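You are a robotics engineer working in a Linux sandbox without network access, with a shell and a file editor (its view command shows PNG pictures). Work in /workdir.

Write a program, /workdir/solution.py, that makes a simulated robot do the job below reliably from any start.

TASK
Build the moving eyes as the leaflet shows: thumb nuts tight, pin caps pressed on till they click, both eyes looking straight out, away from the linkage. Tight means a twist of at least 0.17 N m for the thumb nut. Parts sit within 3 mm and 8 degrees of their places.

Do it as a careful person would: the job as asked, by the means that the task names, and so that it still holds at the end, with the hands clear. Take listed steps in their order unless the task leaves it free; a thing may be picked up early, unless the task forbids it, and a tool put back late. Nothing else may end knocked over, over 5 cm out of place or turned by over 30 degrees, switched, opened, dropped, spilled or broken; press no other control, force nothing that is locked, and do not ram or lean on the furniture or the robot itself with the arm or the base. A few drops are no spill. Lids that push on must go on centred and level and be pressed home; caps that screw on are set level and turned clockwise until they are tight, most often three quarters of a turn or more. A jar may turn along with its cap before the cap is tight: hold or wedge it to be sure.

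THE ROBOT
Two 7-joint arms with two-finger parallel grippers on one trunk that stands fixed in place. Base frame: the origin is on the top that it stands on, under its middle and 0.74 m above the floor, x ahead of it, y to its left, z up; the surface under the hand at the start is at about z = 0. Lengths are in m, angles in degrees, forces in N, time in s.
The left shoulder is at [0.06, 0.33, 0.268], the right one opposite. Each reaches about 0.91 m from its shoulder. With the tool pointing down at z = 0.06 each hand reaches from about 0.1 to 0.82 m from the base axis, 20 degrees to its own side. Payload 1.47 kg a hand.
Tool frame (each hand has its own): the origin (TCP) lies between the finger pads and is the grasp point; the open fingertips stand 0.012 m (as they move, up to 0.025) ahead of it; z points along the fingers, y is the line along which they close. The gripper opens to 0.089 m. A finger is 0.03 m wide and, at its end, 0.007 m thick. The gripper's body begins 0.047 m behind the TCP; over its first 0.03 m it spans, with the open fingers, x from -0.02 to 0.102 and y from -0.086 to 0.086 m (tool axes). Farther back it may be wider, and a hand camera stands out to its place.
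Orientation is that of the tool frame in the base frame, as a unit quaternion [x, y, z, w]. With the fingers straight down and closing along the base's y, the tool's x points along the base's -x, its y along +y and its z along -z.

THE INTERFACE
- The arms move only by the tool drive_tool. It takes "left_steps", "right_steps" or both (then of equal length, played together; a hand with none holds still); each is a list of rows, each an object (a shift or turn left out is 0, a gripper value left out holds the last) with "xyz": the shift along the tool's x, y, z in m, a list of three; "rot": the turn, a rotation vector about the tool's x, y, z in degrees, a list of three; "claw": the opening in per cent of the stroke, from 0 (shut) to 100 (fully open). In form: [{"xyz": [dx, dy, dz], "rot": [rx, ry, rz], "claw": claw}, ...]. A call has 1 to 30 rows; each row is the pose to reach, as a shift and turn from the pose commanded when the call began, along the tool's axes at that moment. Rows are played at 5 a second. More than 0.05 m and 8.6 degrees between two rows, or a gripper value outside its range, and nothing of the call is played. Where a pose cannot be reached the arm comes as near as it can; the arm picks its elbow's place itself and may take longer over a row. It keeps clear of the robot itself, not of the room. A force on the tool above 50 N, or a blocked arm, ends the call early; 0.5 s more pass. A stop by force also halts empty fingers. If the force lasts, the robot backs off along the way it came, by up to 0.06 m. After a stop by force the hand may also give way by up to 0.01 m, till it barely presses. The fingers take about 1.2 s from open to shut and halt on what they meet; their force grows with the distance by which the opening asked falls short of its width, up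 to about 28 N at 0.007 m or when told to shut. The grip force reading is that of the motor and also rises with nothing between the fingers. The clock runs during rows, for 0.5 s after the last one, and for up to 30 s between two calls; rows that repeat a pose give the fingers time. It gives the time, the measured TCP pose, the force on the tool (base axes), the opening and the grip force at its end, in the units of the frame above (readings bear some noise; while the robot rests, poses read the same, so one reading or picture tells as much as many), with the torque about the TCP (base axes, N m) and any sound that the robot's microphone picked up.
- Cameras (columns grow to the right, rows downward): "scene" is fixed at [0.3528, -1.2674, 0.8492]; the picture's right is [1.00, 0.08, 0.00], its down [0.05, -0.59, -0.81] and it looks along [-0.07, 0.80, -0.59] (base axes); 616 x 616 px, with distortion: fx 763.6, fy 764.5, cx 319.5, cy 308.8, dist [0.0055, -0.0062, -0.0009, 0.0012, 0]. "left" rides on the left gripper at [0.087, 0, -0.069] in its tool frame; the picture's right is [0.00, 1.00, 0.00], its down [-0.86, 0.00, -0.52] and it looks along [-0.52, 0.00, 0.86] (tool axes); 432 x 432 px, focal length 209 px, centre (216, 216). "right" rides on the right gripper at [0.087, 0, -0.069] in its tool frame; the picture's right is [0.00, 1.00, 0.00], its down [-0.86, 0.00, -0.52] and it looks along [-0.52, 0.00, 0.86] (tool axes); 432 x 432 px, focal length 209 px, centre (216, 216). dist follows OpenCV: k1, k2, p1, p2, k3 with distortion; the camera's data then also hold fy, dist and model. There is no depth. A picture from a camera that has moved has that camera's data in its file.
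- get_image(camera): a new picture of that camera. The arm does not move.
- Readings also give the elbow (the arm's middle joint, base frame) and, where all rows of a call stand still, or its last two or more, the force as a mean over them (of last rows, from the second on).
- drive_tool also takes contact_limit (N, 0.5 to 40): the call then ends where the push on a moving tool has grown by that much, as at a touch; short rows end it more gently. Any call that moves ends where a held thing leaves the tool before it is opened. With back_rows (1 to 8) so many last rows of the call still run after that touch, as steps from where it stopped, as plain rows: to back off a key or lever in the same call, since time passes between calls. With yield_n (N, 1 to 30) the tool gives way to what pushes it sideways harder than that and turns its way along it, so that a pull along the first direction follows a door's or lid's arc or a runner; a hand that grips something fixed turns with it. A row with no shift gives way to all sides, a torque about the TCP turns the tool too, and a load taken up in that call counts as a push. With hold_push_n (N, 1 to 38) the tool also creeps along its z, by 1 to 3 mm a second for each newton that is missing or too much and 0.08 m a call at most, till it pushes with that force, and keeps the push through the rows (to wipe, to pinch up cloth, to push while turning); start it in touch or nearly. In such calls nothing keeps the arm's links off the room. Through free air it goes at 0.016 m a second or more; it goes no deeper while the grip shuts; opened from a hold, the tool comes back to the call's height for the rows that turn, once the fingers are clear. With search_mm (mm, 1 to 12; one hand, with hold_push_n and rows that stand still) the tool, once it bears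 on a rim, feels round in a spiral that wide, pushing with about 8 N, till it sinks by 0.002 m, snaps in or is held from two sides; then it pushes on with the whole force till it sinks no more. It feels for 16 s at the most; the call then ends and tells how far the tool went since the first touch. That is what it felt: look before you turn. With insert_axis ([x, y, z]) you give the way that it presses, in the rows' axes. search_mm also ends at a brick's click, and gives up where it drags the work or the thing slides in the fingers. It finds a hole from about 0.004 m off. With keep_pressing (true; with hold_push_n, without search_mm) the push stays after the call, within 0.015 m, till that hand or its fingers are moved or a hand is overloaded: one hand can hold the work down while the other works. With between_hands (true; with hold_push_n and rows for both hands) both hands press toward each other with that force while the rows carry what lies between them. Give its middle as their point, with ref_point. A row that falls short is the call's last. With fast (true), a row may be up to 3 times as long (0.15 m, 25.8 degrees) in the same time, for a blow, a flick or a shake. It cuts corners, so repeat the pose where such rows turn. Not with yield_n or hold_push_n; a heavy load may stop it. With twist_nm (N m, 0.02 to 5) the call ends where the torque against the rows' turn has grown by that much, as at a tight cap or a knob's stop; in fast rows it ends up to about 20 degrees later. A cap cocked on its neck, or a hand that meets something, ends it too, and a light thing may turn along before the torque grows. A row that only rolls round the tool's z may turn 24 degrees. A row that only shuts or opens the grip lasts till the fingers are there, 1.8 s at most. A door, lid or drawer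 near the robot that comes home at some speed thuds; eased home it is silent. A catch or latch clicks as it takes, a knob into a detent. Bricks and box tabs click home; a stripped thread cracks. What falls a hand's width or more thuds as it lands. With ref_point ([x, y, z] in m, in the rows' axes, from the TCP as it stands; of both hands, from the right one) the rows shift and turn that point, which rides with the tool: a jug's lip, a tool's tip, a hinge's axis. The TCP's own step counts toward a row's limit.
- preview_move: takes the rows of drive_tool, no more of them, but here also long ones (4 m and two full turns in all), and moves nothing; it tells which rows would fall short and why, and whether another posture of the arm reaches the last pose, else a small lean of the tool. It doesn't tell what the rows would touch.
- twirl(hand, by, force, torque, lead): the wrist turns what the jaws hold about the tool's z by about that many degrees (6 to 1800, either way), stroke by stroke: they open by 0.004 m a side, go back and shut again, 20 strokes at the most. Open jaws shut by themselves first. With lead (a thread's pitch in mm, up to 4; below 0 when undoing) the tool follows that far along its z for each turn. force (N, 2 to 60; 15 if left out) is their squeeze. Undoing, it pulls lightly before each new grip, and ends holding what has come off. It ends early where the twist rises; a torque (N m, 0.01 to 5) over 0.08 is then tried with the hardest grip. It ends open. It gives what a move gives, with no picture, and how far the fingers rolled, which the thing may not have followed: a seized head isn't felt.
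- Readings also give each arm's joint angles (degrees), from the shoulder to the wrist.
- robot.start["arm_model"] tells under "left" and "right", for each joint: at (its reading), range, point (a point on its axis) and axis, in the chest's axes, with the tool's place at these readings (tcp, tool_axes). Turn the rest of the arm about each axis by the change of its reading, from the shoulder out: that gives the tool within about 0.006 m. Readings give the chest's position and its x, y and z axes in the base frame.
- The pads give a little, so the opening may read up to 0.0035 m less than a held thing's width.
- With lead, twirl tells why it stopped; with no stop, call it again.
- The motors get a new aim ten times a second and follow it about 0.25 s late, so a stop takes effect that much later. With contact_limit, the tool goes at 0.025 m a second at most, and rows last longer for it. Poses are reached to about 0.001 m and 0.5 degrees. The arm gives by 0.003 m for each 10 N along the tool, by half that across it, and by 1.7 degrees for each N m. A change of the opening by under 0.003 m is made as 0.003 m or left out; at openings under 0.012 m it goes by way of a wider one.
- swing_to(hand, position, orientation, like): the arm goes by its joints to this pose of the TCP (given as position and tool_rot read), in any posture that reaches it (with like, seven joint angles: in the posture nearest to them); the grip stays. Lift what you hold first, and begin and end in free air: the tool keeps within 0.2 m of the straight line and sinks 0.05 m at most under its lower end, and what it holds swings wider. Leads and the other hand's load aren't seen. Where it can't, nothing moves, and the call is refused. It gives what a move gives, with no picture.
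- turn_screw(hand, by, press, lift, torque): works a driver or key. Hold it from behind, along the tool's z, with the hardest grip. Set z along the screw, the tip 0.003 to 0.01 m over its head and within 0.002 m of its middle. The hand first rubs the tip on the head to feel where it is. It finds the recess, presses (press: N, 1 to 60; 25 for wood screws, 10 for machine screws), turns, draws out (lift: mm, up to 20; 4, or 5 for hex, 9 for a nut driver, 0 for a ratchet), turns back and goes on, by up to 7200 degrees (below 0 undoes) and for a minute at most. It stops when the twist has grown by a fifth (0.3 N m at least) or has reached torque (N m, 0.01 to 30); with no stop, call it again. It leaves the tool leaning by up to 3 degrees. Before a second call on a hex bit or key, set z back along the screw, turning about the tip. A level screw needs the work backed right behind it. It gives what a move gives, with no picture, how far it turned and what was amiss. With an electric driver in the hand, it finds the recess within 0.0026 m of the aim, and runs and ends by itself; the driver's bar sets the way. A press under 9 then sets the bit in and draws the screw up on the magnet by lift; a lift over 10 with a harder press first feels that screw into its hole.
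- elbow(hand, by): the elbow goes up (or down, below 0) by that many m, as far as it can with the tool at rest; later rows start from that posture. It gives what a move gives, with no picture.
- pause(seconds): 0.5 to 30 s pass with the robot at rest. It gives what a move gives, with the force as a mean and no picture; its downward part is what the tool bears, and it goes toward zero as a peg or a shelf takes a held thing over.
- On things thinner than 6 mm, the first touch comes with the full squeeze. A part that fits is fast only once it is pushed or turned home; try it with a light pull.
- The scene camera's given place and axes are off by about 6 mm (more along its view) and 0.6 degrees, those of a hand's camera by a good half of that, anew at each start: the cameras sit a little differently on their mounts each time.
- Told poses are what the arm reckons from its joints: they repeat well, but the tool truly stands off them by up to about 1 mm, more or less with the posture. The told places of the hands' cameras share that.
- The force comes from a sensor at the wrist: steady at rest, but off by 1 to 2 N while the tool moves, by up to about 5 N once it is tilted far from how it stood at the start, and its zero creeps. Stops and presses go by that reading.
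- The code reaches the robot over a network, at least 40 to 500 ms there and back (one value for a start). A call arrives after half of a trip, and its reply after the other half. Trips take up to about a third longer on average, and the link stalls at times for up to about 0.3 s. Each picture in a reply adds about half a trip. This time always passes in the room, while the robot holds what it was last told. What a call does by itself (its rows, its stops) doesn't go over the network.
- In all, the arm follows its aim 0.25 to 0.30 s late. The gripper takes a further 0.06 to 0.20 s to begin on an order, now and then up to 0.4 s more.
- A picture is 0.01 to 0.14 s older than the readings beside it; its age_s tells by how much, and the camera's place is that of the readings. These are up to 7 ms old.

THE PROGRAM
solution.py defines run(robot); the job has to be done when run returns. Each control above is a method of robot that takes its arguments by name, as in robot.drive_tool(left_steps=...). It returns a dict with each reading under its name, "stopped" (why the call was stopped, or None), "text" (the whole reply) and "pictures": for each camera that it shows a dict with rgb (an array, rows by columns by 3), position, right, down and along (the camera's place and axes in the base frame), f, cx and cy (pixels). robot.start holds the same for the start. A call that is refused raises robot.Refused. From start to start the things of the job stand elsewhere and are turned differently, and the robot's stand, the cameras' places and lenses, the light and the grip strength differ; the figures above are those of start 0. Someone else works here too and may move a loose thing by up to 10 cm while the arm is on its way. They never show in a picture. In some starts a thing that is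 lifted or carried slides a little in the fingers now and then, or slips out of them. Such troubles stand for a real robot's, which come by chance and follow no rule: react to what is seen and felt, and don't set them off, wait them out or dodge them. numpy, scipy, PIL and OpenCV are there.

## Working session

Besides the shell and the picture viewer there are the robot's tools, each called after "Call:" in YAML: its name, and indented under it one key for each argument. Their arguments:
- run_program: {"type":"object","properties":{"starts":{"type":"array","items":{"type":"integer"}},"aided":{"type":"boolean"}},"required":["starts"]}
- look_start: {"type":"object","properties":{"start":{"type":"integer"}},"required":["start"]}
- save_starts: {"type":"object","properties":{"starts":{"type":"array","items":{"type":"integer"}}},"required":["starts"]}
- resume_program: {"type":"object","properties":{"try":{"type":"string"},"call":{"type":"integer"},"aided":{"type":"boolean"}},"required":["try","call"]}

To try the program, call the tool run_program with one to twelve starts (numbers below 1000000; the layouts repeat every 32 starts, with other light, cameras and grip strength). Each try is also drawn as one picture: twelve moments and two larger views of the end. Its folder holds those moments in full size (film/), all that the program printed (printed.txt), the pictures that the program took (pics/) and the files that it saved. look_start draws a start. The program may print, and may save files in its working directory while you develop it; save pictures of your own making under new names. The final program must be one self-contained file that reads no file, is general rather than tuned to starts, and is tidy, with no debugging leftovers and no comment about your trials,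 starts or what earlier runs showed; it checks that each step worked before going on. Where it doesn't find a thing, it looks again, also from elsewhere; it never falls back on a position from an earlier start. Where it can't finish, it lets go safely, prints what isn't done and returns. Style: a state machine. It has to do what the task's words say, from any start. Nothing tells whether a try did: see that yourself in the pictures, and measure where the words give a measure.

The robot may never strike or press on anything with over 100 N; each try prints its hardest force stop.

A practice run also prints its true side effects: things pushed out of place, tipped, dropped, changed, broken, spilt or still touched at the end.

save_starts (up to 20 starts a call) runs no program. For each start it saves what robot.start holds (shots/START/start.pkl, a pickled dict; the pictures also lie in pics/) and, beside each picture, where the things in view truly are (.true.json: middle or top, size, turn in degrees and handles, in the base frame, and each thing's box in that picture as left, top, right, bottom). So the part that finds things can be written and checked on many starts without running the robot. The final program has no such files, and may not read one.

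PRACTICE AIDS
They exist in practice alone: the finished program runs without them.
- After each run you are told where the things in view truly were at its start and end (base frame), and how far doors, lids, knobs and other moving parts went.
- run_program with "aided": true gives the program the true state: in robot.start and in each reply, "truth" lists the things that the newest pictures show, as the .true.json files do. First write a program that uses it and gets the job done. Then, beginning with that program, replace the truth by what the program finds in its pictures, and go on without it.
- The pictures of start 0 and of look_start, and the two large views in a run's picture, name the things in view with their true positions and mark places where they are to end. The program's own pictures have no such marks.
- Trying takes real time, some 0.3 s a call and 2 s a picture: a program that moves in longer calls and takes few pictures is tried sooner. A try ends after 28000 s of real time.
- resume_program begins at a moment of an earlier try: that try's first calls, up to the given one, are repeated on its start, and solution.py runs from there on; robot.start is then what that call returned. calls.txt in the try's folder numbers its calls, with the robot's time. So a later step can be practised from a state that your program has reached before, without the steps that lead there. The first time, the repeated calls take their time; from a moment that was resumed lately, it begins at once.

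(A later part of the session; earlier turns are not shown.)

```bash
cd /workdir; cat src/i_find.py src/j_table.py src/k_bench.py
```

```text
# ---------------------------------------------------------------- finding the plate

ON_TABLE = spread(4, 4, 0.01, 0.01, 0.01, 5)


def table_grid(step, x0=-0.1, x1=0.9, y0=-0.7, y1=0.7, z=0.0):
    """Points over the table as an array of rows (y), columns (x) and coordinates."""
    x, y = np.meshgrid(np.arange(x0, x1, step), np.arange(y0, y1, step))
    return np.dstack([x, y, np.full_like(x, z)])


def visible_share(view, T, room=()):
    """How much of the plate at pose T lies in a view's open part."""
    points = carry(T, table_grid(0.02, -0.11, 0.115, -0.08, 0.085, PLATE_TOP * MM).reshape(-1, 3))
    seen = view.unhidden(points, room) & (view.sample(view.blocked.astype(np.uint8), view.project(points)) == 0)
    return seen.mean()


def plate_guesses(view, room):
    """The poses at which the outline of the plate's top best matches a view."""
    step = 4 * MM
    grid = table_grid(step, z=PLATE_TOP * MM)
    pixels = view.project(grid)
    hidden = np.any([view.blocked] + [view.cover(*thing) for thing in room], axis=0)
    usable = view.inside(pixels) & (view.sample(hidden.astype(np.uint8), pixels) == 0)
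    usable &= np.linalg.norm(grid - view.eye, axis=2) < 0.65
    colour = view.sample(cv2.GaussianBlur(view.colour, (0, 0), 0.8), pixels)
    dx, dy = (cv2.Sobel(colour, cv2.CV_32F, k, 1 - k, scale=1 / 8) for k in (1, 0))
    scale = ~grown(~usable, 1) / ((dx * dx + dy * dy).sum(2) + EDGE_CONTRAST ** 2)
    fields = [cv2.GaussianBlur((part.sum(2) * scale).astype(np.float32), (0, 0), 0.8) for part in (dx * dx - dy * dy, 2 * dx * dy)]
    outline = mark(level(rectangle(-112.5, 112.5, -86.5, 86.5), 0))
    guesses = []
    for yaw in range(0, 180, 3):
        cells = np.round(carry(flat(yaw=yaw), outline[:, :3]) / step).astype(int) + 37
        angles = 2 * (np.arctan2(outline[:, 4], outline[:, 3]) + math.radians(yaw + 90))
        scores = 0
        for field, values in zip(fields, (np.cos(angles), np.sin(angles))):
            kernel = np.zeros((75, 75), np.float32)
            np.add.at(kernel, (cells[:, 1], cells[:, 0]), values)
            scores = scores + cv2.filter2D(field, -1, kernel, borderType=cv2.BORDER_CONSTANT)
        peak = np.unravel_index(scores.argmax(), scores.shape)
        guesses.append((scores[peak], flat(*grid[peak][:2], 0, yaw)))
    chosen = []
    for _, T in sorted(guesses, key=lambda guess: -guess[0]):
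        if len(chosen) < 3 and all(apart(T, U)[0] > 0.02 or apart(T, U)[1] > 12 for U in chosen):
            chosen.append(T)
    return chosen


def find_plate(view, room, fitted=()):
    """The plate's pose from one view, or None; the fitted parts are given in its frame."""
    best, score = None, 0.55
    for guess, turn in itertools.product(plate_guesses(view, room), (0, 180)):
        if visible_share(view, guess, room) > 0.55:
            T = guess @ turned(z=turn)
            others = [*room, *((part.kind.shape, T @ part.pose) for part in fitted)]
            T, _ = sweep([view], PLATE, T, 6 * MM, 2 * MM, (-2, 0, 2), others)
            T, support = fit([view], PLATE, T, spread(4, 4, 3, 0.3, 0.3, 3), others)
            if support > score:
                best, score = flat(*T[:2, 3], 0, yaw_of(T)), support
    return best


def plate_in(view, plate, room):
    """The plate's pose as one view has it, whose camera may sit a centimetre off its told place."""
    back = unit(view.eye - plate[:3, 3])
    guesses = [sweep([view], PLATE, pose(depth * MM * back) @ plate, 12 * MM, 1.5 * MM, (-1, 1), room) for depth in range(-15, 16, 5)]
    return fit([view], PLATE, max(guesses, key=lambda guess: guess[1])[0], spread(5, 5, 5, 0.5, 0.5, 3), room)[0]


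def calibrate(views, plate, room):
    """The camera's mount and the plate's pose that fit views from several sides; with the least support."""
    sigma = np.r_[spread(20, 20, 0.01, 0.01, 0.01, 5), spread(4, 4, 7, 0.3, 0.3, 0.25)]
    seen, step = [plate_in(view, plate, room) for view in views], np.zeros(12)

    def misfit(step):
        moved = [view.tool @ NOMINAL_MOUNT @ nudge(step[6:]) @ inverse(view.camera) @ T for view, T in zip(views, seen)]
        errors = [step_between(plate @ nudge(step[:6]), T) / spread(0.4, 0.4, 0.4, 0.15, 0.15, 0.15) for T in moved]
        return np.concatenate(errors + [step / sigma])

    for _ in range(3):
        step = least_squares(misfit, step, x_scale=sigma, loss="soft_l1", f_scale=2).x
        for view in views:
            view.mount = NOMINAL_MOUNT @ nudge(step[6:])
        seen, supports = zip(*(fit([view], PLATE, plate @ nudge(step[:6]), spread(3, 3, 3, 0.5, 0.5, 1), room) for view in views))
    plate = plate @ nudge(step[:6])
    return views[0].mount, flat(*plate[:2, 3], 0, yaw_of(plate)), min(supports)


# ---------------------------------------------------------------- the bare table and what stands on it

def pixel_grid(view):
    rows, columns = np.mgrid[:view.rgb.shape[0], :view.rgb.shape[1]]
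    return np.dstack([columns, rows])


def in_front(view, floor):
    """A mask of the pixels that show the table's level, before the leaflets and not far off."""
    ground = view.on_level(pixel_grid(view), 0.0)
    behind = carry(inverse(floor), ground)[..., 1]
    return (behind < -0.02) & (behind > -0.5) & (np.linalg.norm(ground - view.eye, axis=2) < 0.7) & ~view.blocked


def table_tint(views, floor):
    """The commonest tint before the leaflets, as a camera renders it."""
    tints = np.vstack([cv2.GaussianBlur(view.colour, (0, 0), 2)[in_front(view, floor)][:, 1:] for view in views])
    counts, *ticks = np.histogram2d(*tints.T, bins=100, range=[(-0.25, 0.25)] * 2)
    peak = np.unravel_index(ndimage.gaussian_filter(counts, 1).argmax(), counts.shape)
    return np.median(tints[np.linalg.norm(tints - [ticks[0][peak[0]], ticks[1][peak[1]]], axis=1) < 0.015], axis=0)


def smooth_table(view, tint, floor, hidden):
    """A mask of the wide, smooth stretches that have the table's tint."""
    slope = np.sqrt(cv2.GaussianBlur(view.slopes[..., 2], (0, 0), 0.7))
    likely = (np.linalg.norm(cv2.GaussianBlur(view.colour, (0, 0), 1.2)[..., 1:] - tint, axis=2) < 0.04) & ~hidden
    front = in_front(view, floor) & likely
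    if not front.any():
        return front
    smooth = likely & (slope < 0.012 + 1.6 * np.median(slope[front]))
    labels, count = ndimage.label(grown(~grown(~smooth, 1), 1))
    areas = np.bincount(labels[front], minlength=count + 1) * (view.eye[2] / view.f) ** 2
    areas[0] = 0
    return (areas > 0.003)[labels]


class Scene:
    """A view split into the bare table and the patches that stand out from it."""

    def __init__(self, view, tint, floor, hidden):
        self.view, self.hidden = view, hidden
        smooth = smooth_table(view, tint, floor, hidden)
        weighted = np.dstack([view.colour, np.ones(smooth.shape)]).astype(np.float32) * smooth[..., None]
        spread_out = sum(weight * cv2.GaussianBlur(weighted, (0, 0), size) for size, weight in ((4, 1), (20, 0.01)))
        self.contrast = view.colour - spread_out[..., :3] / np.maximum(spread_out[..., 3:], 1e-9)
        alike = np.linalg.norm(self.contrast * [1, 1.6, 1.6], axis=2) < 0.13
        self.table = ndimage.binary_propagation(smooth, mask=smooth | (alike & grown(smooth, 5) & ~hidden))

    def patches(self):
        """Yields a mask for each patch of a part's size that lies mostly amid the table."""
        rest = ndimage.binary_fill_holes(~self.table & ~self.hidden)
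        labels, _ = ndimage.label(grown(~grown(~rest, 1), 1))
        for label, window in enumerate(ndimage.find_objects(labels), 1):
            rows, columns = np.nonzero(labels[window] == label)
            points = self.view.on_level(np.c_[columns + window[1].start, rows + window[0].start], 0.008)
            if len(points) > 20 and 0.009 < np.ptp(points, axis=0).max() < 0.135:
                mask = labels == label
                if self.table[grown(mask, 4) & ~grown(mask, 2)].mean() > 0.45:
                    yield mask, points


def foot_line(views, tints, floor):
    """The floor frame, refined by where the bare table ends at the leaflets."""
    rims = []
    for view in views:
        scene = Scene(view, tints[view.hand], floor, view.blocked)
        points = view.on_level(pixel_grid(view)[grown(scene.table, 1) & ~scene.table & ~view.blocked], 0.0)
        rims.append(points[(abs(carry(inverse(floor), points)[:, 1]) < 0.03) & (np.linalg.norm(points - view.eye, axis=1) < 0.6)])
    refined, count = leaning_plane(np.vstack(rims), yaw_of(floor) + np.arange(-4, 4.1, 0.2), 1.5 * MM)
    return refined if count > 150 else floor


# ---------------------------------------------------------------- telling the parts

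@dataclasses.dataclass(eq=False)
class Part:
    """A part as it was seen."""
    kind: Kind
    pose: np.ndarray
    merit: float = 1.0      # how well its model matched, from 0 to 1
    range: float = 0.0      # how far it was from the camera

    @property
    def trust(self):
        return self.merit - 0.6 * self.range


def paint_misfit(kind, contrast):
    """How far colours, given against the table's, lie from a kind's paint; a glint bleaches metal."""
    paint, (darkest, lightest), light = np.array(kind.paint[:2]), kind.paint[2:], contrast[..., 0]
    glint = (light > 0.3) & (kind in (NUT, STRAP))
    share = np.clip(contrast[..., 1:] @ paint / (paint @ paint + 1e-9), np.where(glint, 0.0, 0.4), 1.5)
    return np.maximum(np.linalg.norm(contrast[..., 1:] - share[..., None] * paint, axis=-1),
                      0.5 * np.maximum(darkest - light, light - lightest))


def toward_iris(view, T, others=()):
    """An eyeball's pose, turned about its own axis to where the picture shows the green iris."""
    ball = EYE.shape.solids[0]
    around, up = np.meshgrid(np.radians(np.arange(0, 360, 3)), np.radians(np.arange(-30, 80, 3)))
    normals = np.dstack([np.cos(up) * np.cos(around), np.cos(up) * np.sin(around), np.sin(up)]).reshape(-1, 3)
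    points = carry(T, ball.centre + ball.radius * normals)
    sight = view.eye - points
    facing = (normals @ T[:3, :3].T * sight).sum(1) / np.linalg.norm(sight, axis=1)
    weights = np.cos(up).ravel() * facing * (facing > 0.2) * view.unhidden(points, others)
    if not weights.any():
        return T
    colour = view.sample(view.colour, view.project(points))
    colour = colour - np.median(colour[weights > 0], axis=0)
    iris = np.clip(np.maximum(-colour[:, 1] / 0.08, -colour[:, 0] - 0.3), 0, 1) - 0.4
    turns = np.arange(0, 360, 2)
    gazes = np.c_[np.cos(np.radians(turns)), np.sin(np.radians(turns)), np.zeros(len(turns))]
    scores = (gazes @ normals.T > 0.85) @ (weights * iris) - 0.01 * gazes @ unit(carry(inverse(T), view.eye))
    return T @ turned(z=turns[scores.argmax()])


def recognise(scene, mask, points):
    """The part that best explains a patch, or None."""
    view, best = scene.view, None
    _, sides, heading = cv2.minAreaRect((points[:, :2] / MM).astype(np.float32))
    heading += 90 * (sides[1] > sides[0])
    for kind in KINDS:
        length = np.ptp(kind.shape.corners[:, 0]) / MM
        if paint_misfit(kind, scene.contrast[mask].mean(0)) > 0.075 or not 0.6 * length < max(sides) < 1.2 * length + 28:
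            continue
        middle = view.on_level([columns.mean(), rows.mean()], 0.4 * kind.height)
        turns = (0,) if kind.round else (-9, -4, 0, 4, 9, 171, 176, 180, 184, 189)[:10 // len(kind.like)]
        T, _ = sweep([view], kind.shape, flat(*middle[:2], 0, heading), 7.5 * MM, 1.5 * MM, turns)
        T, support = fit([view], kind.shape, T, ON_TABLE)
        if kind is CRANK:
            T, support = fit([view], kind.shape, sweep([view], kind.shape, T, MM, 0.5 * MM, range(0, 360, 8))[0], ON_TABLE)
        elif kind is EYE:
            T, support = fit([view], kind.shape, toward_iris(view, T), ON_TABLE)
        cover = view.cover(kind.shape, T)
        overlap = (cover & mask).sum() / ((cover & ~scene.hidden) | mask).sum()
        merit = support * overlap * (cover & ~scene.hidden).sum() / max(cover.sum(), 1)
        if best is None or merit > best.merit:
            best = Part(kind, flat(*T[:2, 3], 0, yaw_of(T)), merit, np.linalg.norm(view.eye - T[:3, 3]))
    return best


# ---------------------------------------------------------------- what is known of the bench

class Relief:
    """How high unknown things may stand on the table, carved down by each picture. It serves as a shape."""
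    STEP = 0.01

    def __init__(self, floor, feet):
        self.cells = table_grid(self.STEP, -0.2, 0.95, -0.85, 0.85)
        self.levels = np.arange(0, 0.235, self.STEP)
        self.corners = np.array([self.cells[0, 0], self.cells[-1, -1] + UP * self.levels[-1]])
        self.bare = np.zeros(self.cells.shape[:2], bool)
        self.clear = np.zeros((len(self.levels),) + self.bare.shape, bool)
        self.clear[0] = carry(inverse(floor), self.cells)[..., 1] > -0.015
        for foot in feet:
            self.clear[0] |= np.linalg.norm(self.cells[..., :2] - foot[:2], axis=2) < 0.095
        self.field = None

    def carve(self, view, table, known):
        """Clears the space through which the view sees the table or things of known shape."""
        unknown = grown(~grown(table | known, 1), 1)
        passed = grown(~grown(unknown, 6), 6)
        pixels = view.project(self.cells)
        self.bare |= view.inside(pixels) & (view.sample(table.astype(np.uint8), pixels) > 0)
        for clear, z in zip(self.clear, self.levels):
            pixels = view.project(self.cells + UP * z)
            clear |= view.inside(pixels) & (view.sample(passed.astype(np.uint8), pixels) > 0)
        self.field = None

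    def distance(self, points):
        """How far each point lies from anything unknown."""
        if self.field is None:
            free = np.logical_or.accumulate(self.clear, axis=0)
            self.field = (ndimage.distance_transform_edt(np.pad(free, ((0, 6), (0, 0), (0, 0)), constant_values=True)) - 0.7) * self.STEP
        return ndimage.map_coordinates(self.field, ((points - self.cells[0, 0]) / self.STEP).T[::-1], order=1, mode="nearest")


class Bench:
    """The leaflets, the plate, the parts fitted to it and those that lie loose."""

    def __init__(self, floor, tints, feet):
        self.floor, self.tints = floor, tints
        self.relief = Relief(floor, feet)
        self.along = np.arange(-1.5, 1.5, 4 * MM)
        self.gaps = np.zeros((8, len(self.along)), bool)
        self.room = self.fixtures()
        self.plate = None
        self.fitted = {}
        self.loose = []

    def fixtures(self):
        """The wall, the pole's foot and the leaflets; these stand wherever the table was not seen through their plane."""
        labels, _ = ndimage.label(self.gaps.sum(0) < 2)
        runs = [self.along[window] / MM for window, in ndimage.find_objects(labels)]
        boards = [board_shape(run[0] - 3, run[-1] + 3) for run in runs if run[-1] - run[0] > 100]
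        return [(shape, self.floor) for shape in boards + [wall_shape()]] + [POLE_FOOT]

    def assembly(self, but=None):
        """The plate and the fitted parts as (shape, pose)s."""
        if self.plate is None:
            return []
        return [(PLATE, self.plate)] + [(part.kind.shape, self.plate @ part.pose)
                                        for name, part in self.fitted.items() if name != but]

    def top(self):
        """The height of the plate with what is fitted to it."""
        return max(carry(T, shape.corners)[:, 2].max() for shape, T in self.assembly())

    def around(self, but=None):
        """All that stands on the table but the leaflets and the assembly."""
        return [(self.relief, np.eye(4))] + [(part.kind.shape, part.pose) for part in self.loose if part is not but]

    def clutter(self):
        """All that a hand has to pass over, with a block for the assembly."""
        block = [] if self.plate is None else [(Shape([box(-113, 113, -87, 87, 0, self.top() / MM)]), self.plate)]
        return self.around() + block

    def seat(self, step):
        """A step's place in the plate's frame, as the parts that bear it were last seen."""
        frames = [self.fitted[name].pose if name in self.fitted else np.eye(4) for name, _, _ in step.points]
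        points = np.array([carry(T, (x * MM, y * MM, 0))[:2] for T, (_, x, y) in zip(frames, step.points)])
        dx, dy = points[-1] - points[0]
        yaw = math.degrees(math.atan2(dy, dx)) if len(points) > 1 else yaw_of(frames[0])
        return flat(*points.mean(0), step.z * MM, yaw + step.turn)

    def take_in(self, view, held=()):
        """Updates the loose parts, the relief and the leaflets' ends from a view; returns the parts that it shows."""
        known = np.any([np.zeros_like(view.blocked)] + [view.cover(*thing, 4) for thing in self.assembly()], axis=0)
        blocked = np.any([view.blocked] + [view.cover(*thing, 6) for thing in held], axis=0)
        scene = Scene(view, self.tints[view.hand], self.floor, known | blocked)
        for part in list(self.loose):
            cover = view.cover(part.kind.shape, part.pose)
            if cover.sum() > 60 and scene.table[cover].mean() > 0.5:
                self.loose.remove(part)
        shown = [recognise(scene, *patch) for patch in scene.patches()]
        shown = [self.note(part) for part in shown if part and part.merit > 0.36 and part.range < 0.62]
        for part in self.loose:
            known |= view.cover(part.kind.shape, part.pose, 3)
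        self.relief.carve(view, scene.table, known & ~blocked)
        heights = np.linspace(0.015, 0.12, len(self.gaps))[:, None]
        plane = np.dstack(np.broadcast_arrays(self.along, heights / math.tan(math.radians(BOARD_LEAN)), heights))
        pixels = view.project(carry(self.floor, plane))
        self.gaps |= view.inside(pixels) & (view.sample(scene.table.astype(np.uint8), pixels) > 0)
        self.room = self.fixtures()
        return shown

    def note(self, seen):
        """Enters a sighting, unless a better one of that spot is known; returns the entry that stands."""
        rivals = [part for part in self.loose if part.kind.shape.distance(
            carry(inverse(part.pose), [seen.pose[:3, 3] + UP * 4 * MM]))[0] < 0.008 or apart(part.pose, seen.pose)[0] < 0.018]
        best = max(rivals, key=lambda part: part.trust, default=None)
        if best and best.trust > seen.trust and not (seen.merit > 0.5 and seen.range < 0.26):
            return best
        self.loose = [part for part in self.loose if part not in rivals] + [seen]
        return seen

    def clear(self, part):
        """Forgets whatever else was thought to stand where a part has been found."""
        middle = carry(part.pose, part.kind.middle)
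        self.loose = [known for known in self.loose if known.kind is not part.kind or np.linalg.norm(known.pose[:3, 3] - middle) > 0.025]
        self.relief.clear[0] |= part.kind.shape.distance(carry(inverse(part.pose), self.relief.cells.reshape(-1, 3) + UP * middle[2])
                                                         ).reshape(self.relief.bare.shape) < 0.015
        self.relief.field = None

    def follow_plate(self, views, held=()):
        """Measures the plate anew, also where it has been moved; tells whether it was seen."""
        for moved in (False, True):
            guess = find_plate(views[-1], [*self.room, *held], self.fitted.values()) if moved else self.plate
            if guess is None:
                break
            guess = flat(*guess[:2, 3], 0, yaw_of(guess))
            others = [*self.room, *held, *((part.kind.shape, guess @ part.pose) for part in self.fitted.values())]
            T, _ = sweep(views, PLATE, guess, 4 * MM, MM, (-1, 0, 1), others)
            T, support = fit(views, PLATE, T, spread(3, 3, 0.7, 0.15, 0.15, 2), others)
            if support > 0.5:
                self.plate = T
                return True
        return False

    def follow_part(self, name, views, held=()):
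        """Measures a fitted part anew, within the play that it has; returns the share of its edges found."""
        part = self.fitted[name]
        others = [*self.assembly(but=name), *held]
        sigma = spread(0.8, 0.8, 0.01, 0.01, 0.01, 0.01 if part.kind.like is ANY_TURN else 3)
        T, support = fit(views, part.kind.shape, self.plate @ part.pose, sigma, others)
        if support > 0.4:
            part.pose = inverse(self.plate) @ T
        return support
```

```bash
cd /workdir; cat src/ka_stray.py src/l_plan.py
```

```text
# ---------------------------------------------------------------- parts that lie anyhow

VOXEL = 1.5 * MM


def surfaces(view, things):
    """Per pixel, the depth of the nearest known surface and the number of its face; the table is face 0."""
    rays = view.rays(pixel_grid(view))
    depth, faces, count = view.eye[2] / np.maximum(-rays[..., 2], 1e-3), np.zeros(rays.shape[:2], int), 1
    for shape, T in things:
        for solid in shape.solids:
            where = view.cover(Shape([solid]), T, 1)
            speed = rays[where] @ T[:3, :3] @ solid.planes[:, :3].T + 1e-12
            when = (solid.planes[:, 3] - solid.planes[:, :3] @ carry(inverse(T), view.eye)) / speed
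            entries = np.where(speed < 0, when, 0)
            hit = entries.max(1) < np.minimum(np.where(speed > 0, when, np.inf).min(1), depth[where])
            where[where] = hit
            depth[where], faces[where] = entries.max(1)[hit], count + entries.argmax(1)[hit] * isinstance(solid, Prism)
            count += len(solid.planes)
    return depth, faces


class Clues:
    """What a view tells of a missing part, per pixel: 1 where it seems to lie, -1 where it does not, else 0."""

    def __init__(self, view, kind, tint, things):
        self.view = view
        self.depth, faces = surfaces(view, things)
        labels = np.where(view.blocked, faces.max() + 1, faces)
        present, labels, areas = np.unique(labels, return_inverse=True, return_counts=True)
        labels = labels.reshape(faces.shape)
        usual = np.array([ndimage.median(view.colour[..., k], labels, range(len(present))) for k in range(3)]).T
        odd = view.colour - usual[labels]
        size = 2 * min(round(1.5 * kind.width * MM * view.f / view.eye[2]) + 6, 70) + 1
        odd -= (cv2.medianBlur(np.clip(odd * 80 + 128, 0, 255).astype(np.uint8), size) - 127.5) / 80
        tints = view.colour[..., 1:] - tint
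        tints /= np.maximum(np.linalg.norm(tints, axis=2, keepdims=True) / 0.3, 1)
        alike = paint_misfit(kind, np.dstack([np.minimum(odd[..., 0], 0.4), tints])) < 0.06
        stands_out = np.linalg.norm(odd * [1, 1.6, 1.6], axis=2) > 0.15
        seam = ndimage.maximum_filter(faces, 3) != ndimage.minimum_filter(faces, 3)
        unsure = alike & (seam | (areas[labels] < 2500)) & (np.linalg.norm(usual[labels][..., 1:] - view.colour[..., 1:], axis=2) < 0.1)
        self.map = np.where(alike & stands_out, np.where(unsure, 0.3, 1), np.where(unsure | stands_out, -0.3, -1)).astype(np.float32)
        self.map[view.blocked] = 0

    def at(self, points):
        """The clue for each point of a grid in space; 0 where it is hidden."""
        local = carry(inverse(self.view.camera), points)
        pixels = self.view.pixels(local)
        seen = self.view.inside(pixels) & (local[..., 2] < self.view.sample(self.depth.astype(np.float32), pixels) + 2 * MM)
        return self.view.sample(self.map, pixels) * seen


@functools.lru_cache(maxsize=None)
def skin(kind):
    """Points a little under the surface of a part's painted body, about its middle."""
    low, high = kind.shape.corners.min(0), kind.shape.corners.max(0)
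    points = np.random.default_rng(0).uniform(low, high, (30000, 3))
    points = points[points[:, 0] < 8 * MM] if kind is MOTOR else points
    return points[abs(kind.shape.distance(points) + 1.2 * MM) < 0.4 * MM][:120] - kind.middle


def attitudes(kind):
    """Rotation matrices for all the ways in which a part may lie."""
    if kind.round:
        angles = [(yaw, tilt, spin) for tilt in range(0, 181, 15) for spin in (range(0, 360, 45) if len(kind.like) == 1 else (0,))
                  for yaw in np.linspace(0, 360, max(1, round(24 * math.sin(math.radians(tilt)))), endpoint=False)]
        return Rotation.from_euler("ZYZ", angles, degrees=True).as_matrix()
    angles = itertools.product(range(0, 360 // len(kind.like), 10), range(-45, 46, 9), range(0, 360, 30))
    return Rotation.from_euler("ZYX", list(angles), degrees=True).as_matrix()


def nestle(volume, origin, kind, start):
    """Shifts the part, in each of its attitudes, to where it best fills a volume of clues; returns poses and scores."""
    axes = attitudes(kind)
    offsets = (skin(kind) @ axes.transpose(0, 2, 1) / VOXEL).astype(np.float32)
    places = np.tile((start - origin) / VOXEL, (len(axes), 1))

    def filled(places):
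        index = np.clip(np.rint(places[:, None] + offsets).astype(int), 0, np.array(volume.shape) - 1)
        return volume[index[..., 0], index[..., 1], index[..., 2]].mean(1)

    scores = filled(places)
    for length, way in itertools.product((4, 4, 2, 2, 1, 1, 0.5), np.vstack([np.eye(3), -np.eye(3)])):
        tried = filled(places + length * way)
        places[tried > scores] += length * way
        scores = np.maximum(scores, tried)
    return [pose(origin + place * VOXEL, R) @ pose(-kind.middle) for place, R in zip(places, axes)], scores


def agreement(views, shape, T, things, reach):
    """The length of a shape's edges that the views show within so many pixels, less half of the rest."""
    total = 0.0
    for view in views:
        samples = visible_edges(view, shape, T, things)
        if len(samples):
            offsets, clear, _, _, weights = match_edges(view, samples, T, reach)
            total += weights @ (1.5 * clear * np.exp(-(offsets / (0.8 * reach)) ** 2) - 0.5)
    return total


def look_alikes(kind, T):
    """The poses that have much the same outline as this one."""
    spins = range(0, 360, 10 if kind.round and len(kind.like) == 1 else 180)
    return [T @ pose(kind.middle) @ turned(x=flip) @ turned(z=spin) @ pose(-kind.middle) for flip in (0, 180) for spin in spins]


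def locate(clues, kind, point, things):
    """The part near a point that best explains views from several sides, in whatever pose; or None."""
    origin, views = point * [1, 1, 0] - [0.09, 0.09, 3 * VOXEL], [clue.view for clue in clues]
    grid = origin + np.moveaxis(np.mgrid[:120, :120, :68], 0, -1) * VOXEL
    things = [(shape, T) for shape, T in things if shape.distance(carry(inverse(T), [point]))[0] < 0.2]
    votes = np.array([clue.at(grid) for clue in clues])
    volume = (votes.mean(0) + votes.min(0)) / 2
    for shape, T in things:
        volume[volume > -0.5] -= 2 * (shape.distance(carry(inverse(T), grid[volume > -0.5])) < -MM)
    volume = ndimage.gaussian_filter(np.where(grid[..., 2] < 0, -1, np.maximum(volume, -1)), 0.7)
    dense, found = ndimage.gaussian_filter(np.maximum(volume, -0.3), 0.25 * kind.width * MM / VOXEL), []

    def best_fit(poses, count):
        poses = sorted(poses, key=lambda T: -agreement(views, kind.shape, T, things, 3))[:count]
        fits = [fit(views, kind.shape, T, spread(3, 3, 3, 8, 8, 8), things) for T in poses]
        return max(fits, key=lambda result: agreement(views, kind.shape, result[0], things, 1.5))

    for _ in range(3):
        near = np.linalg.norm(grid - grid[np.unravel_index(dense.argmax(), dense.shape)], axis=-1) < 1.6 * kind.radius
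        if dense.max() < 0.05 or not (volume[near] > 0.2).any():
            break
        dense[near] = -1
        poses, scores = nestle(volume, origin, kind, grid[near & (volume > 0.2)].mean(0))
        order = np.argsort(-scores)[:1500 if kind is EYE else 150]
        T, _ = best_fit([poses[k] for k in order if scores[k] > scores.max() - 0.2], 14)
        T, support = best_fit(look_alikes(kind, T), 4)
        if kind in (STRAP, SPACER, LINK) and tilt_of(T) > 90:
            T = T @ flat(z=kind.height) @ turned(x=180)
        points = carry(T, skin(kind) + kind.middle)
        filled = ndimage.map_coordinates(volume, ((points - origin) / VOXEL).T, order=1, mode="nearest").mean()
        sunk = np.min([points[:, 2], *(shape.distance(carry(inverse(U), points)) for shape, U in things)], axis=0) < -MM
        found.append(Part(kind, T, support * (0.6 + 0.4 * filled) * (1 - 3 * sunk.mean())))
    return max(found, key=lambda part: part.merit, default=None)


class Hunt:
    """The search for a part that fell or is not among those that stand upright on the table."""

    def __init__(self, bench, kind, origin):
        self.bench, self.kind, self.origin = bench, kind, origin * [1, 1, 0]
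        self.sound = [part.pose for part in bench.loose if part.kind is kind]
        self.places = [(0.05, self.origin)]
        self.places += [(0.08, carry(bench.plate, (x, 0, 0))) for x in (-0.055, 0.055)]
        self.examined = []
        self.found, self.rounds = None, 0

    def known(self):
        """All that is not the missing part, as (shape, pose)s."""
        loose = [part for part in self.bench.loose
                 if part.kind is not self.kind or any(apart(part.pose, T)[0] < 0.01 for T in self.sound)]
        return self.bench.room + self.bench.assembly() + [(part.kind.shape, part.pose) for part in loose]

    def note(self, view):
        """Enters the patches on the table that have the part's paint and size."""
        hidden = np.any([view.blocked] + [view.cover(*thing, 3) for thing in self.known()], axis=0)
        scene = Scene(view, self.bench.tints[view.hand], self.bench.floor, hidden)
        for mask, points in scene.patches():
            size = np.ptp(points, axis=0).max() / self.kind.radius
            if paint_misfit(self.kind, scene.contrast[mask].mean(0)) < 0.075 and 1 < size < 4.5:
                self.places.append((0.0, points.mean(0)))

    def next_place(self):
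        """The likeliest place that has not been examined, within a range that grows from round to round; or None."""
        self.rounds += 1
        options = [(doubt + np.linalg.norm(point - self.origin), point) for doubt, point in self.places
                   if all(np.linalg.norm(point - done) > 0.04 for done in self.examined)]
        cost, point = min(options, key=lambda option: option[0], default=(np.inf, None))
        if cost > 0.2 + 0.06 * self.rounds:
            return None
        self.examined.append(point)
        return point

    def examine(self, views, point):
        """Looks for the part near a point in views from several sides, and keeps the best find."""
        things = self.known()
        part = locate([Clues(view, self.kind, self.bench.tints[view.hand], things) for view in views], self.kind, point, things)
        if part and part.merit > (self.found.merit if self.found else 0.33):
            self.found = part

    def sure(self):
        """Whether the best find will do; the longer nothing better turns up, the less it takes."""
        return self.found is not None and self.found.merit > 0.53 - 0.015 * self.rounds

    def hopeless(self):
        """Whether to stop; with another such part at hand, the job can go on sooner."""
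        return self.rounds >= (8 if self.sound else 25)


# ---------------------------------------------------------------- choosing grasps and viewpoints

PICK_OPENING, RELEASE_OPENING, SQUEEZE = 12 * MM, 8 * MM, 8 * MM
APPROACH_HEIGHT = 0.075
MOST_LEAN_AT_SEAT = 22
LEANS = ((0,), (12, -12, 22, -22), (33, -33, 45, -45))
SKEWS = (0, 20, -20)


def grasp_pose(kind, hold, turn, lean):
    """The tool's pose in a part's frame. At turn 0 the camera is on its -x side; leaning pads take it near their low corner."""
    from_corner = 14 - 0.3 * abs(lean)
    tips = max(kind.tips * (abs(lean) <= MOST_LEAN_AT_SEAT), 1.8 + from_corner * abs(math.sin(math.radians(lean))))
    aside = (16 - from_corner) * np.sign(lean)
    return downward(hold * MM, 0, tips * MM, turn) @ turned(y=lean) @ flat(aside * MM, 0, -finger_reach(kind.width * MM))


def finger_gap(T, width, things):
    """The least gap between a hand and some (shape, pose)s, also where a pin points at a finger's face."""
    fingers = finger_shape(round(width / MM))
    pins = [fingers.distance(carry(inverse(T) @ place, shape.corners)).min()
            for shape, place in things if isinstance(shape, Shape)]
    return min([hand_gap(T, width, things)] + pins)


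@dataclasses.dataclass(eq=False)
class Move:
    """How a part is taken, and how it is turned at its place or on which free spot it is set down."""
    score: float
    part: Part
    hand: str
    hold: float
    turn: float
    lean: float
    skew: float = 0.0       # the fingers come down askew by so much and turn the part as they shut
    seat_turn: float = 0.0
    spot: np.ndarray = None
    rest = np.eye(4)

    @property
    def grasp(self):
        return grasp_pose(self.part.kind, self.hold, self.turn, self.lean)

    @property
    def pick(self):
        """The tool's pose in the base frame as the fingers begin to shut."""
        return self.part.pose @ grasp_pose(self.part.kind, self.hold, self.turn + self.skew, self.lean)

    @property
    def width(self):
        return self.part.kind.width * MM

    @property
    def opening(self):
        return self.width + 0.7 * abs(self.skew) * MM + PICK_OPENING


class Planner:
    """Chooses the hand, the grasp and, where one grasp cannot do both ends, a spot to change it."""

    def __init__(self, mover, bench):
        self.mover, self.bench = mover, bench
        self.failures = []

    def prospect(self, hand, T):
        """From 1 down to 0 at a pose in which this hand has already failed."""
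        gaps = [apart(T, U) for failed, U in self.failures if failed == hand]
        return math.prod(1 - math.exp(-(distance / 0.04) ** 2) * (0.4 + 0.6 * math.exp(-(angle / 40) ** 2)) for distance, angle in gaps)

    def comfort(self, hand, T, width, things, wanted):
        """How well a hand fits in at a pose that it comes down to: from 1 down to 0, and 0 where it does not."""
        above = raised(T, APPROACH_HEIGHT)
        checks = (lambda: (carry(T, hand_points(round(width / MM)))[:, 2].min() + 0.3 * MM) / MM,
                  lambda: (hand_gap(T, width, self.bench.room) - MM) / 0.02, lambda: self.mover.ease(hand, T),
                  lambda: (finger_gap(T, width, things) - 0.5 * MM) / wanted, lambda: self.mover.ease(hand, above),
                  lambda: (min(hand_gap(U, width, self.bench.room) for U in between(T, above, 0.04)) - MM) / 0.02)
        least = 1.0
        for check in checks:
            least = min(least, check())
            if least <= 0:
                return 0.0
        return least * self.prospect(hand, T)

    def at_table(self, move):
        """The comfort of taking a part where it lies."""
        return self.comfort(move.hand, move.pick, move.opening, self.bench.around(but=move.part) + self.bench.assembly(), 0.01)

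    def at_seat(self, move, seat):
        """The comfort of fitting a part; a nut needs room for the strokes of the wrist as well."""
        kind = move.part.kind
        T = raised(seat, (min(kind.proud, 2) + 3.5) * MM) @ turned(z=move.seat_turn) @ move.grasp
        if abs(move.lean) > MOST_LEAN_AT_SEAT * (kind is not NUT) or move.hold not in kind.holds:
            return 0.0
        if kind is EYE and abs(wrap(move.turn - 180)) > 60:
            return 0.0
        if kind is NUT:
            return self.stroke(move.hand, T)[0]
        return self.comfort(move.hand, T, kind.width * MM + RELEASE_OPENING, self.bench.around(but=move.part) + self.bench.assembly(), 0.003)

    def stroke(self, hand, T):
        """The comfort and the length in degrees of the best stroke that the wrist can make round a nut from a pose."""
        options, least = [(0.0, 60)], 1.0
        for roll in range(0, 151, 30):
            least = min(least, self.comfort(hand, T @ turned(z=roll), NUT.width * MM + PICK_OPENING, self.bench.around(), 0.003))
            if least <= 0:
                break
            if roll >= 60:
                options.append((least * roll / 150, roll))
        return max(options)

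    def grasps(self, part, leans, awkward=False):
        """The moves by which a part can be taken, the best first; if awkward, also askew or by its ends."""
        kind, moves = part.kind, []
        turns, holds, skews = range(0, 360, 15 if kind.round else 180), kind.holds, SKEWS[:1]
        if awkward and not kind.round:
            end = round(kind.shape.corners[:, 0].max() / MM) - 15
            holds, skews = (*holds, end, -end), SKEWS
        for hand, *style in itertools.product(HANDS, holds, turns, leans, skews):
            move = Move(0.0, part, hand, *style)
            move.score = self.at_table(move) * (1 - abs(move.lean) / 60) * (1 - abs(move.skew) / 40)
            if move.score > 0.02:
                moves.append(move)
        return sorted(moves, key=lambda move: -move.score)

    def direct(self, grasps, seat, known):
        """The best of these grasps that also fits the part, or None; known keeps the comforts at the seat."""
        best = None
        for grasp, seat_turn in ((grasp, turn) for grasp in grasps for turn in grasp.part.kind.like):
            if best and grasp.score < best.score:
                break
            move = dataclasses.replace(grasp, seat_turn=seat_turn)
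            key = move.hand, move.lean, move.hold * (-1 if seat_turn == 180 else 1), (move.turn + seat_turn) % 360
            if key not in known:
                known[key] = self.at_seat(move, seat)
            move.score = min(move.score, known[key]) * (1 - self.awkwardness(move, seat))
            if known[key] > 0.03 and (best is None or move.score > best.score):
                best = move
        return best

    def awkwardness(self, move, seat):
        """A small cost for a wrist that is far turned, and for an iris that looks away from the camera."""
        shoulder = self.mover.rig.arms[move.hand]
        rolls = [wrap(yaw_of(T @ move.grasp) - shoulder.polar(T[:3, 3])[1])
                 for T in (move.part.pose, seat @ turned(z=move.seat_turn))]
        rolls = [wrap(roll - 180) for roll in rolls]
        cost = (abs(rolls[0]) + abs(rolls[1]) + abs(rolls[0] - rolls[1])) / 4000
        return cost + (abs(wrap(move.turn - 180)) / 300 if move.part.kind is EYE else 0.0)

    def free_spots(self, hands, near):
        """Bare spots with room around them that these hands reach well, the best first."""
        bench, cells = self.bench, self.bench.relief.cells[::2, ::2]
        bare = ndimage.distance_transform_edt(bench.relief.bare)[::2, ::2] * Relief.STEP
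        cells, bare = cells[bare > 0.03], bare[bare > 0.03]
        room = np.min([shape.distance(carry(inverse(T), cells + UP * 5 * MM)) for shape, T in bench.clutter() + bench.room], axis=0)
        reach = np.min([0.24 - abs(np.linalg.norm(cells[:, :2] - self.mover.rig.arms[hand].shoulder[:2], axis=1) - 0.47)
                        for hand in hands], axis=0)
        scores = np.minimum(np.minimum(room, bare + 0.02), np.minimum(reach + 0.02, 0.085)) - 0.05 * np.linalg.norm(cells - near, axis=1)
        spots = []
        for cell in cells[np.argsort(-np.where((room > 0.035) & (reach > 0), scores, -1))][:((room > 0.035) & (reach > 0)).sum()]:
            if len(spots) < 6 and all(np.linalg.norm(cell - spot) > 0.07 for spot in spots):
                spots.append(cell)
        return spots

    def set_down(self, move, spot, yaw):
        """The move that leaves the part on a spot, scored by how well it goes there."""
        place = flat(*spot[:2], 0, yaw) @ move.rest
        things = self.bench.clutter() + self.bench.room
        outline = carry(place, move.part.kind.shape.corners) + UP * 5 * MM
        gap = min(shape.distance(carry(inverse(T), outline)).min() for shape, T in things if T is not move.part.pose)
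        comfort = self.comfort(move.hand, place @ move.grasp, move.opening, self.bench.around(but=move.part) + self.bench.assembly(), 0.01)
        return dataclasses.replace(move, spot=place, score=min(move.score, comfort, gap / 0.025))

    def relay(self, grasps, seat, known, leans):
        """The best move that sets a part down where a second grasp can fit it, or None."""
        firsts = [move for hand in HANDS for move in [move for move in grasps if move.hand == hand][:1]]
        best = None
        for first, hands in ((first, {first.hand, hand}) for first in firsts for hand in HANDS):
            for spot in self.free_spots(hands, first.part.pose[:3, 3])[:3]:
                for move in sorted((self.set_down(first, spot, yaw) for yaw in range(0, 360, 30)), key=lambda move: -move.score):
                    if move.score < (1.15 * best.score if best else 0.02):
                        break
                    there = dataclasses.replace(first.part, pose=move.spot)
                    onward = self.direct(self.grasps(there, leans), seat, known)
                    if onward and (best is None or min(move.score, onward.score) > best.score):
                        best = dataclasses.replace(move, score=min(move.score, onward.score))
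                    if first.part.kind.like is ANY_TURN:
                        break
                if best and best.score > 0.7 * first.score:
                    return best
        return best

    def choose(self, step):
        """The best move toward a step, or None. Plain grasps are weighed first, and awkward ones only at need."""
        seat, known = self.bench.plate @ self.bench.seat(step), {}
        parts = sorted((part for part in self.bench.loose if part.kind is step.kind), key=lambda part: -part.trust)
        grasps, moves = {part: [] for part in parts}, []
        for leans in LEANS[:2]:
            for part in parts:
                grasps[part] = sorted(grasps[part] + self.grasps(part, leans), key=lambda move: -move.score)
                moves += filter(None, [self.direct(grasps[part], seat, known)])
                if any(move.score > 0.45 and move.part.merit > 0.5 for move in moves):
                    return max(moves, key=lambda move: move.score + move.part.trust)
        for part in parts:
            if not grasps[part] or grasps[part][0].score < 0.4:
                grasps[part] = self.grasps(part, sum(LEANS, ()), awkward=True)
                moves += filter(None, [self.direct(grasps[part], seat, known)])
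            relay = self.relay(grasps[part], seat, known, LEANS[0]) or self.relay(grasps[part], seat, known, LEANS[1])
            if relay:
                moves.append(dataclasses.replace(relay, score=0.6 * relay.score))
        return max(moves, key=lambda move: move.score, default=None)


class Scout:
    """Chooses where a camera should look next: at what was seen least, and where a part went missing."""

    def __init__(self, mover, bench):
        self.mover, self.bench = mover, bench
        cells = table_grid(0.03, -0.02, 0.86, -0.72, 0.72).reshape(-1, 3)
        behind = carry(inverse(bench.floor), cells)[:, 1]
        reach = np.min([np.linalg.norm(cells[:, :2] - arm.shoulder[:2], axis=1) for arm in mover.rig.arms.values()], axis=0)
        self.cells = cells[(behind < 0.09) & (behind > -0.55) & (reach > 0.09) & (reach < 0.78)]
        self.wanted = np.ones(len(self.cells))
        self.stations = [station for hand in HANDS for station in self.stations_of(hand)]

    def in_sight(self, camera, spheres):
        """Which cells lie well within the picture from a camera pose, near and not behind the spheres."""
        x, y, z = carry(inverse(camera), self.cells).T
        across, down = abs(x) / np.maximum(z, 1e-3), y / np.maximum(z, 1e-3)
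        rays = self.cells - camera[:3, 3]
        distances, offsets = np.linalg.norm(rays, axis=1), spheres[0] - camera[:3, 3]
        along = rays / distances[:, None] @ offsets.T
        behind = ((offsets ** 2).sum(1) - along ** 2 < (spheres[1] + 0.01) ** 2) & (along > 0) & (along < distances[:, None])
        framed = (across < 0.92) & (down > -0.92) & ((down < 0.15) | ((down < 0.55) & (across < 0.3)))
        return framed & (distances < 0.5) & ~behind.any(1)

    def stations_of(self, hand):
        """Yields (hand, pose, cells in sight) for high poses all over an arm's reach."""
        arm = self.mover.rig.arms[hand]
        for radius, bearing, roll in itertools.product((0.3, 0.43, 0.56), range(-90, 91, 20), (45, 110, 180, 250, 315)):
            T = flat(*arm.shoulder[:2], 0, bearing) @ downward(radius, 0, 0.29, roll)
            if hand_gap(T, STROKE, self.bench.room) > 0.025 and self.mover.ease(hand, T) > 0.4:
                spheres = joined(self.mover.column(other(hand)), arm.spheres(arm.solve(T))[0])
                yield hand, T, self.in_sight(T @ NOMINAL_MOUNT, spheres)

    def close_ups(self, point):
        """(hand, pose, line of sight, worth) for the poses that show a point from near by."""
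        things, options = self.bench.clutter(), []
        for hand, yaw, (back, height) in itertools.product(HANDS, range(0, 360, 30), ((0.04, 0.12), (0.07, 0.17), (0.15, 0.2), (-0.15, 0.17))):
            T = flat(*point[:2], 0, yaw) @ downward(-back, 0, height)
            if hand_gap(T, STROKE, self.bench.room + things) > 0.02 and (ease := self.mover.ease(hand, T)) > 0.15:
                options.append((hand, T, unit(point - (T @ NOMINAL_MOUNT)[:3, 3]), min(ease, 0.5) - height - 0.5 * abs(back)))
        return options

    def note(self, view):
        seen = self.in_sight(view.camera, view.robot)
        seen[seen] = view.unhidden(self.cells[seen], self.bench.room + self.bench.assembly())
        self.wanted[seen] *= 0.01

    def doubt(self, point, radius):
        """Asks for new looks around a point."""
        self.wanted = np.maximum(self.wanted, 3 * np.exp(-(np.linalg.norm(self.cells[:, :2] - point[:2], axis=1) / radius) ** 2))

    def next_station(self, least=0.0):
        """Takes the most telling station off the list; None if none would show so many wanted cells."""
        weights = self.wanted * ~np.any([shape.distance(carry(inverse(T), self.cells + UP * MM)) < 0
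                                         for shape, T in self.bench.room + self.bench.assembly()[:1]], axis=0)
        if self.bench.plate is not None:
            weights = weights * np.clip((0.75 - np.linalg.norm(self.cells - self.bench.plate[:3, 3], axis=1)) / 0.25, 0.02, 1)
        gains = [weights[seen].sum() for _, _, seen in self.stations]
        if not gains or max(gains) <= least:
            return None
        hand, T, seen = self.stations.pop(int(np.argmax(gains)))
        self.wanted[seen] *= 0.6
        return hand, T
```

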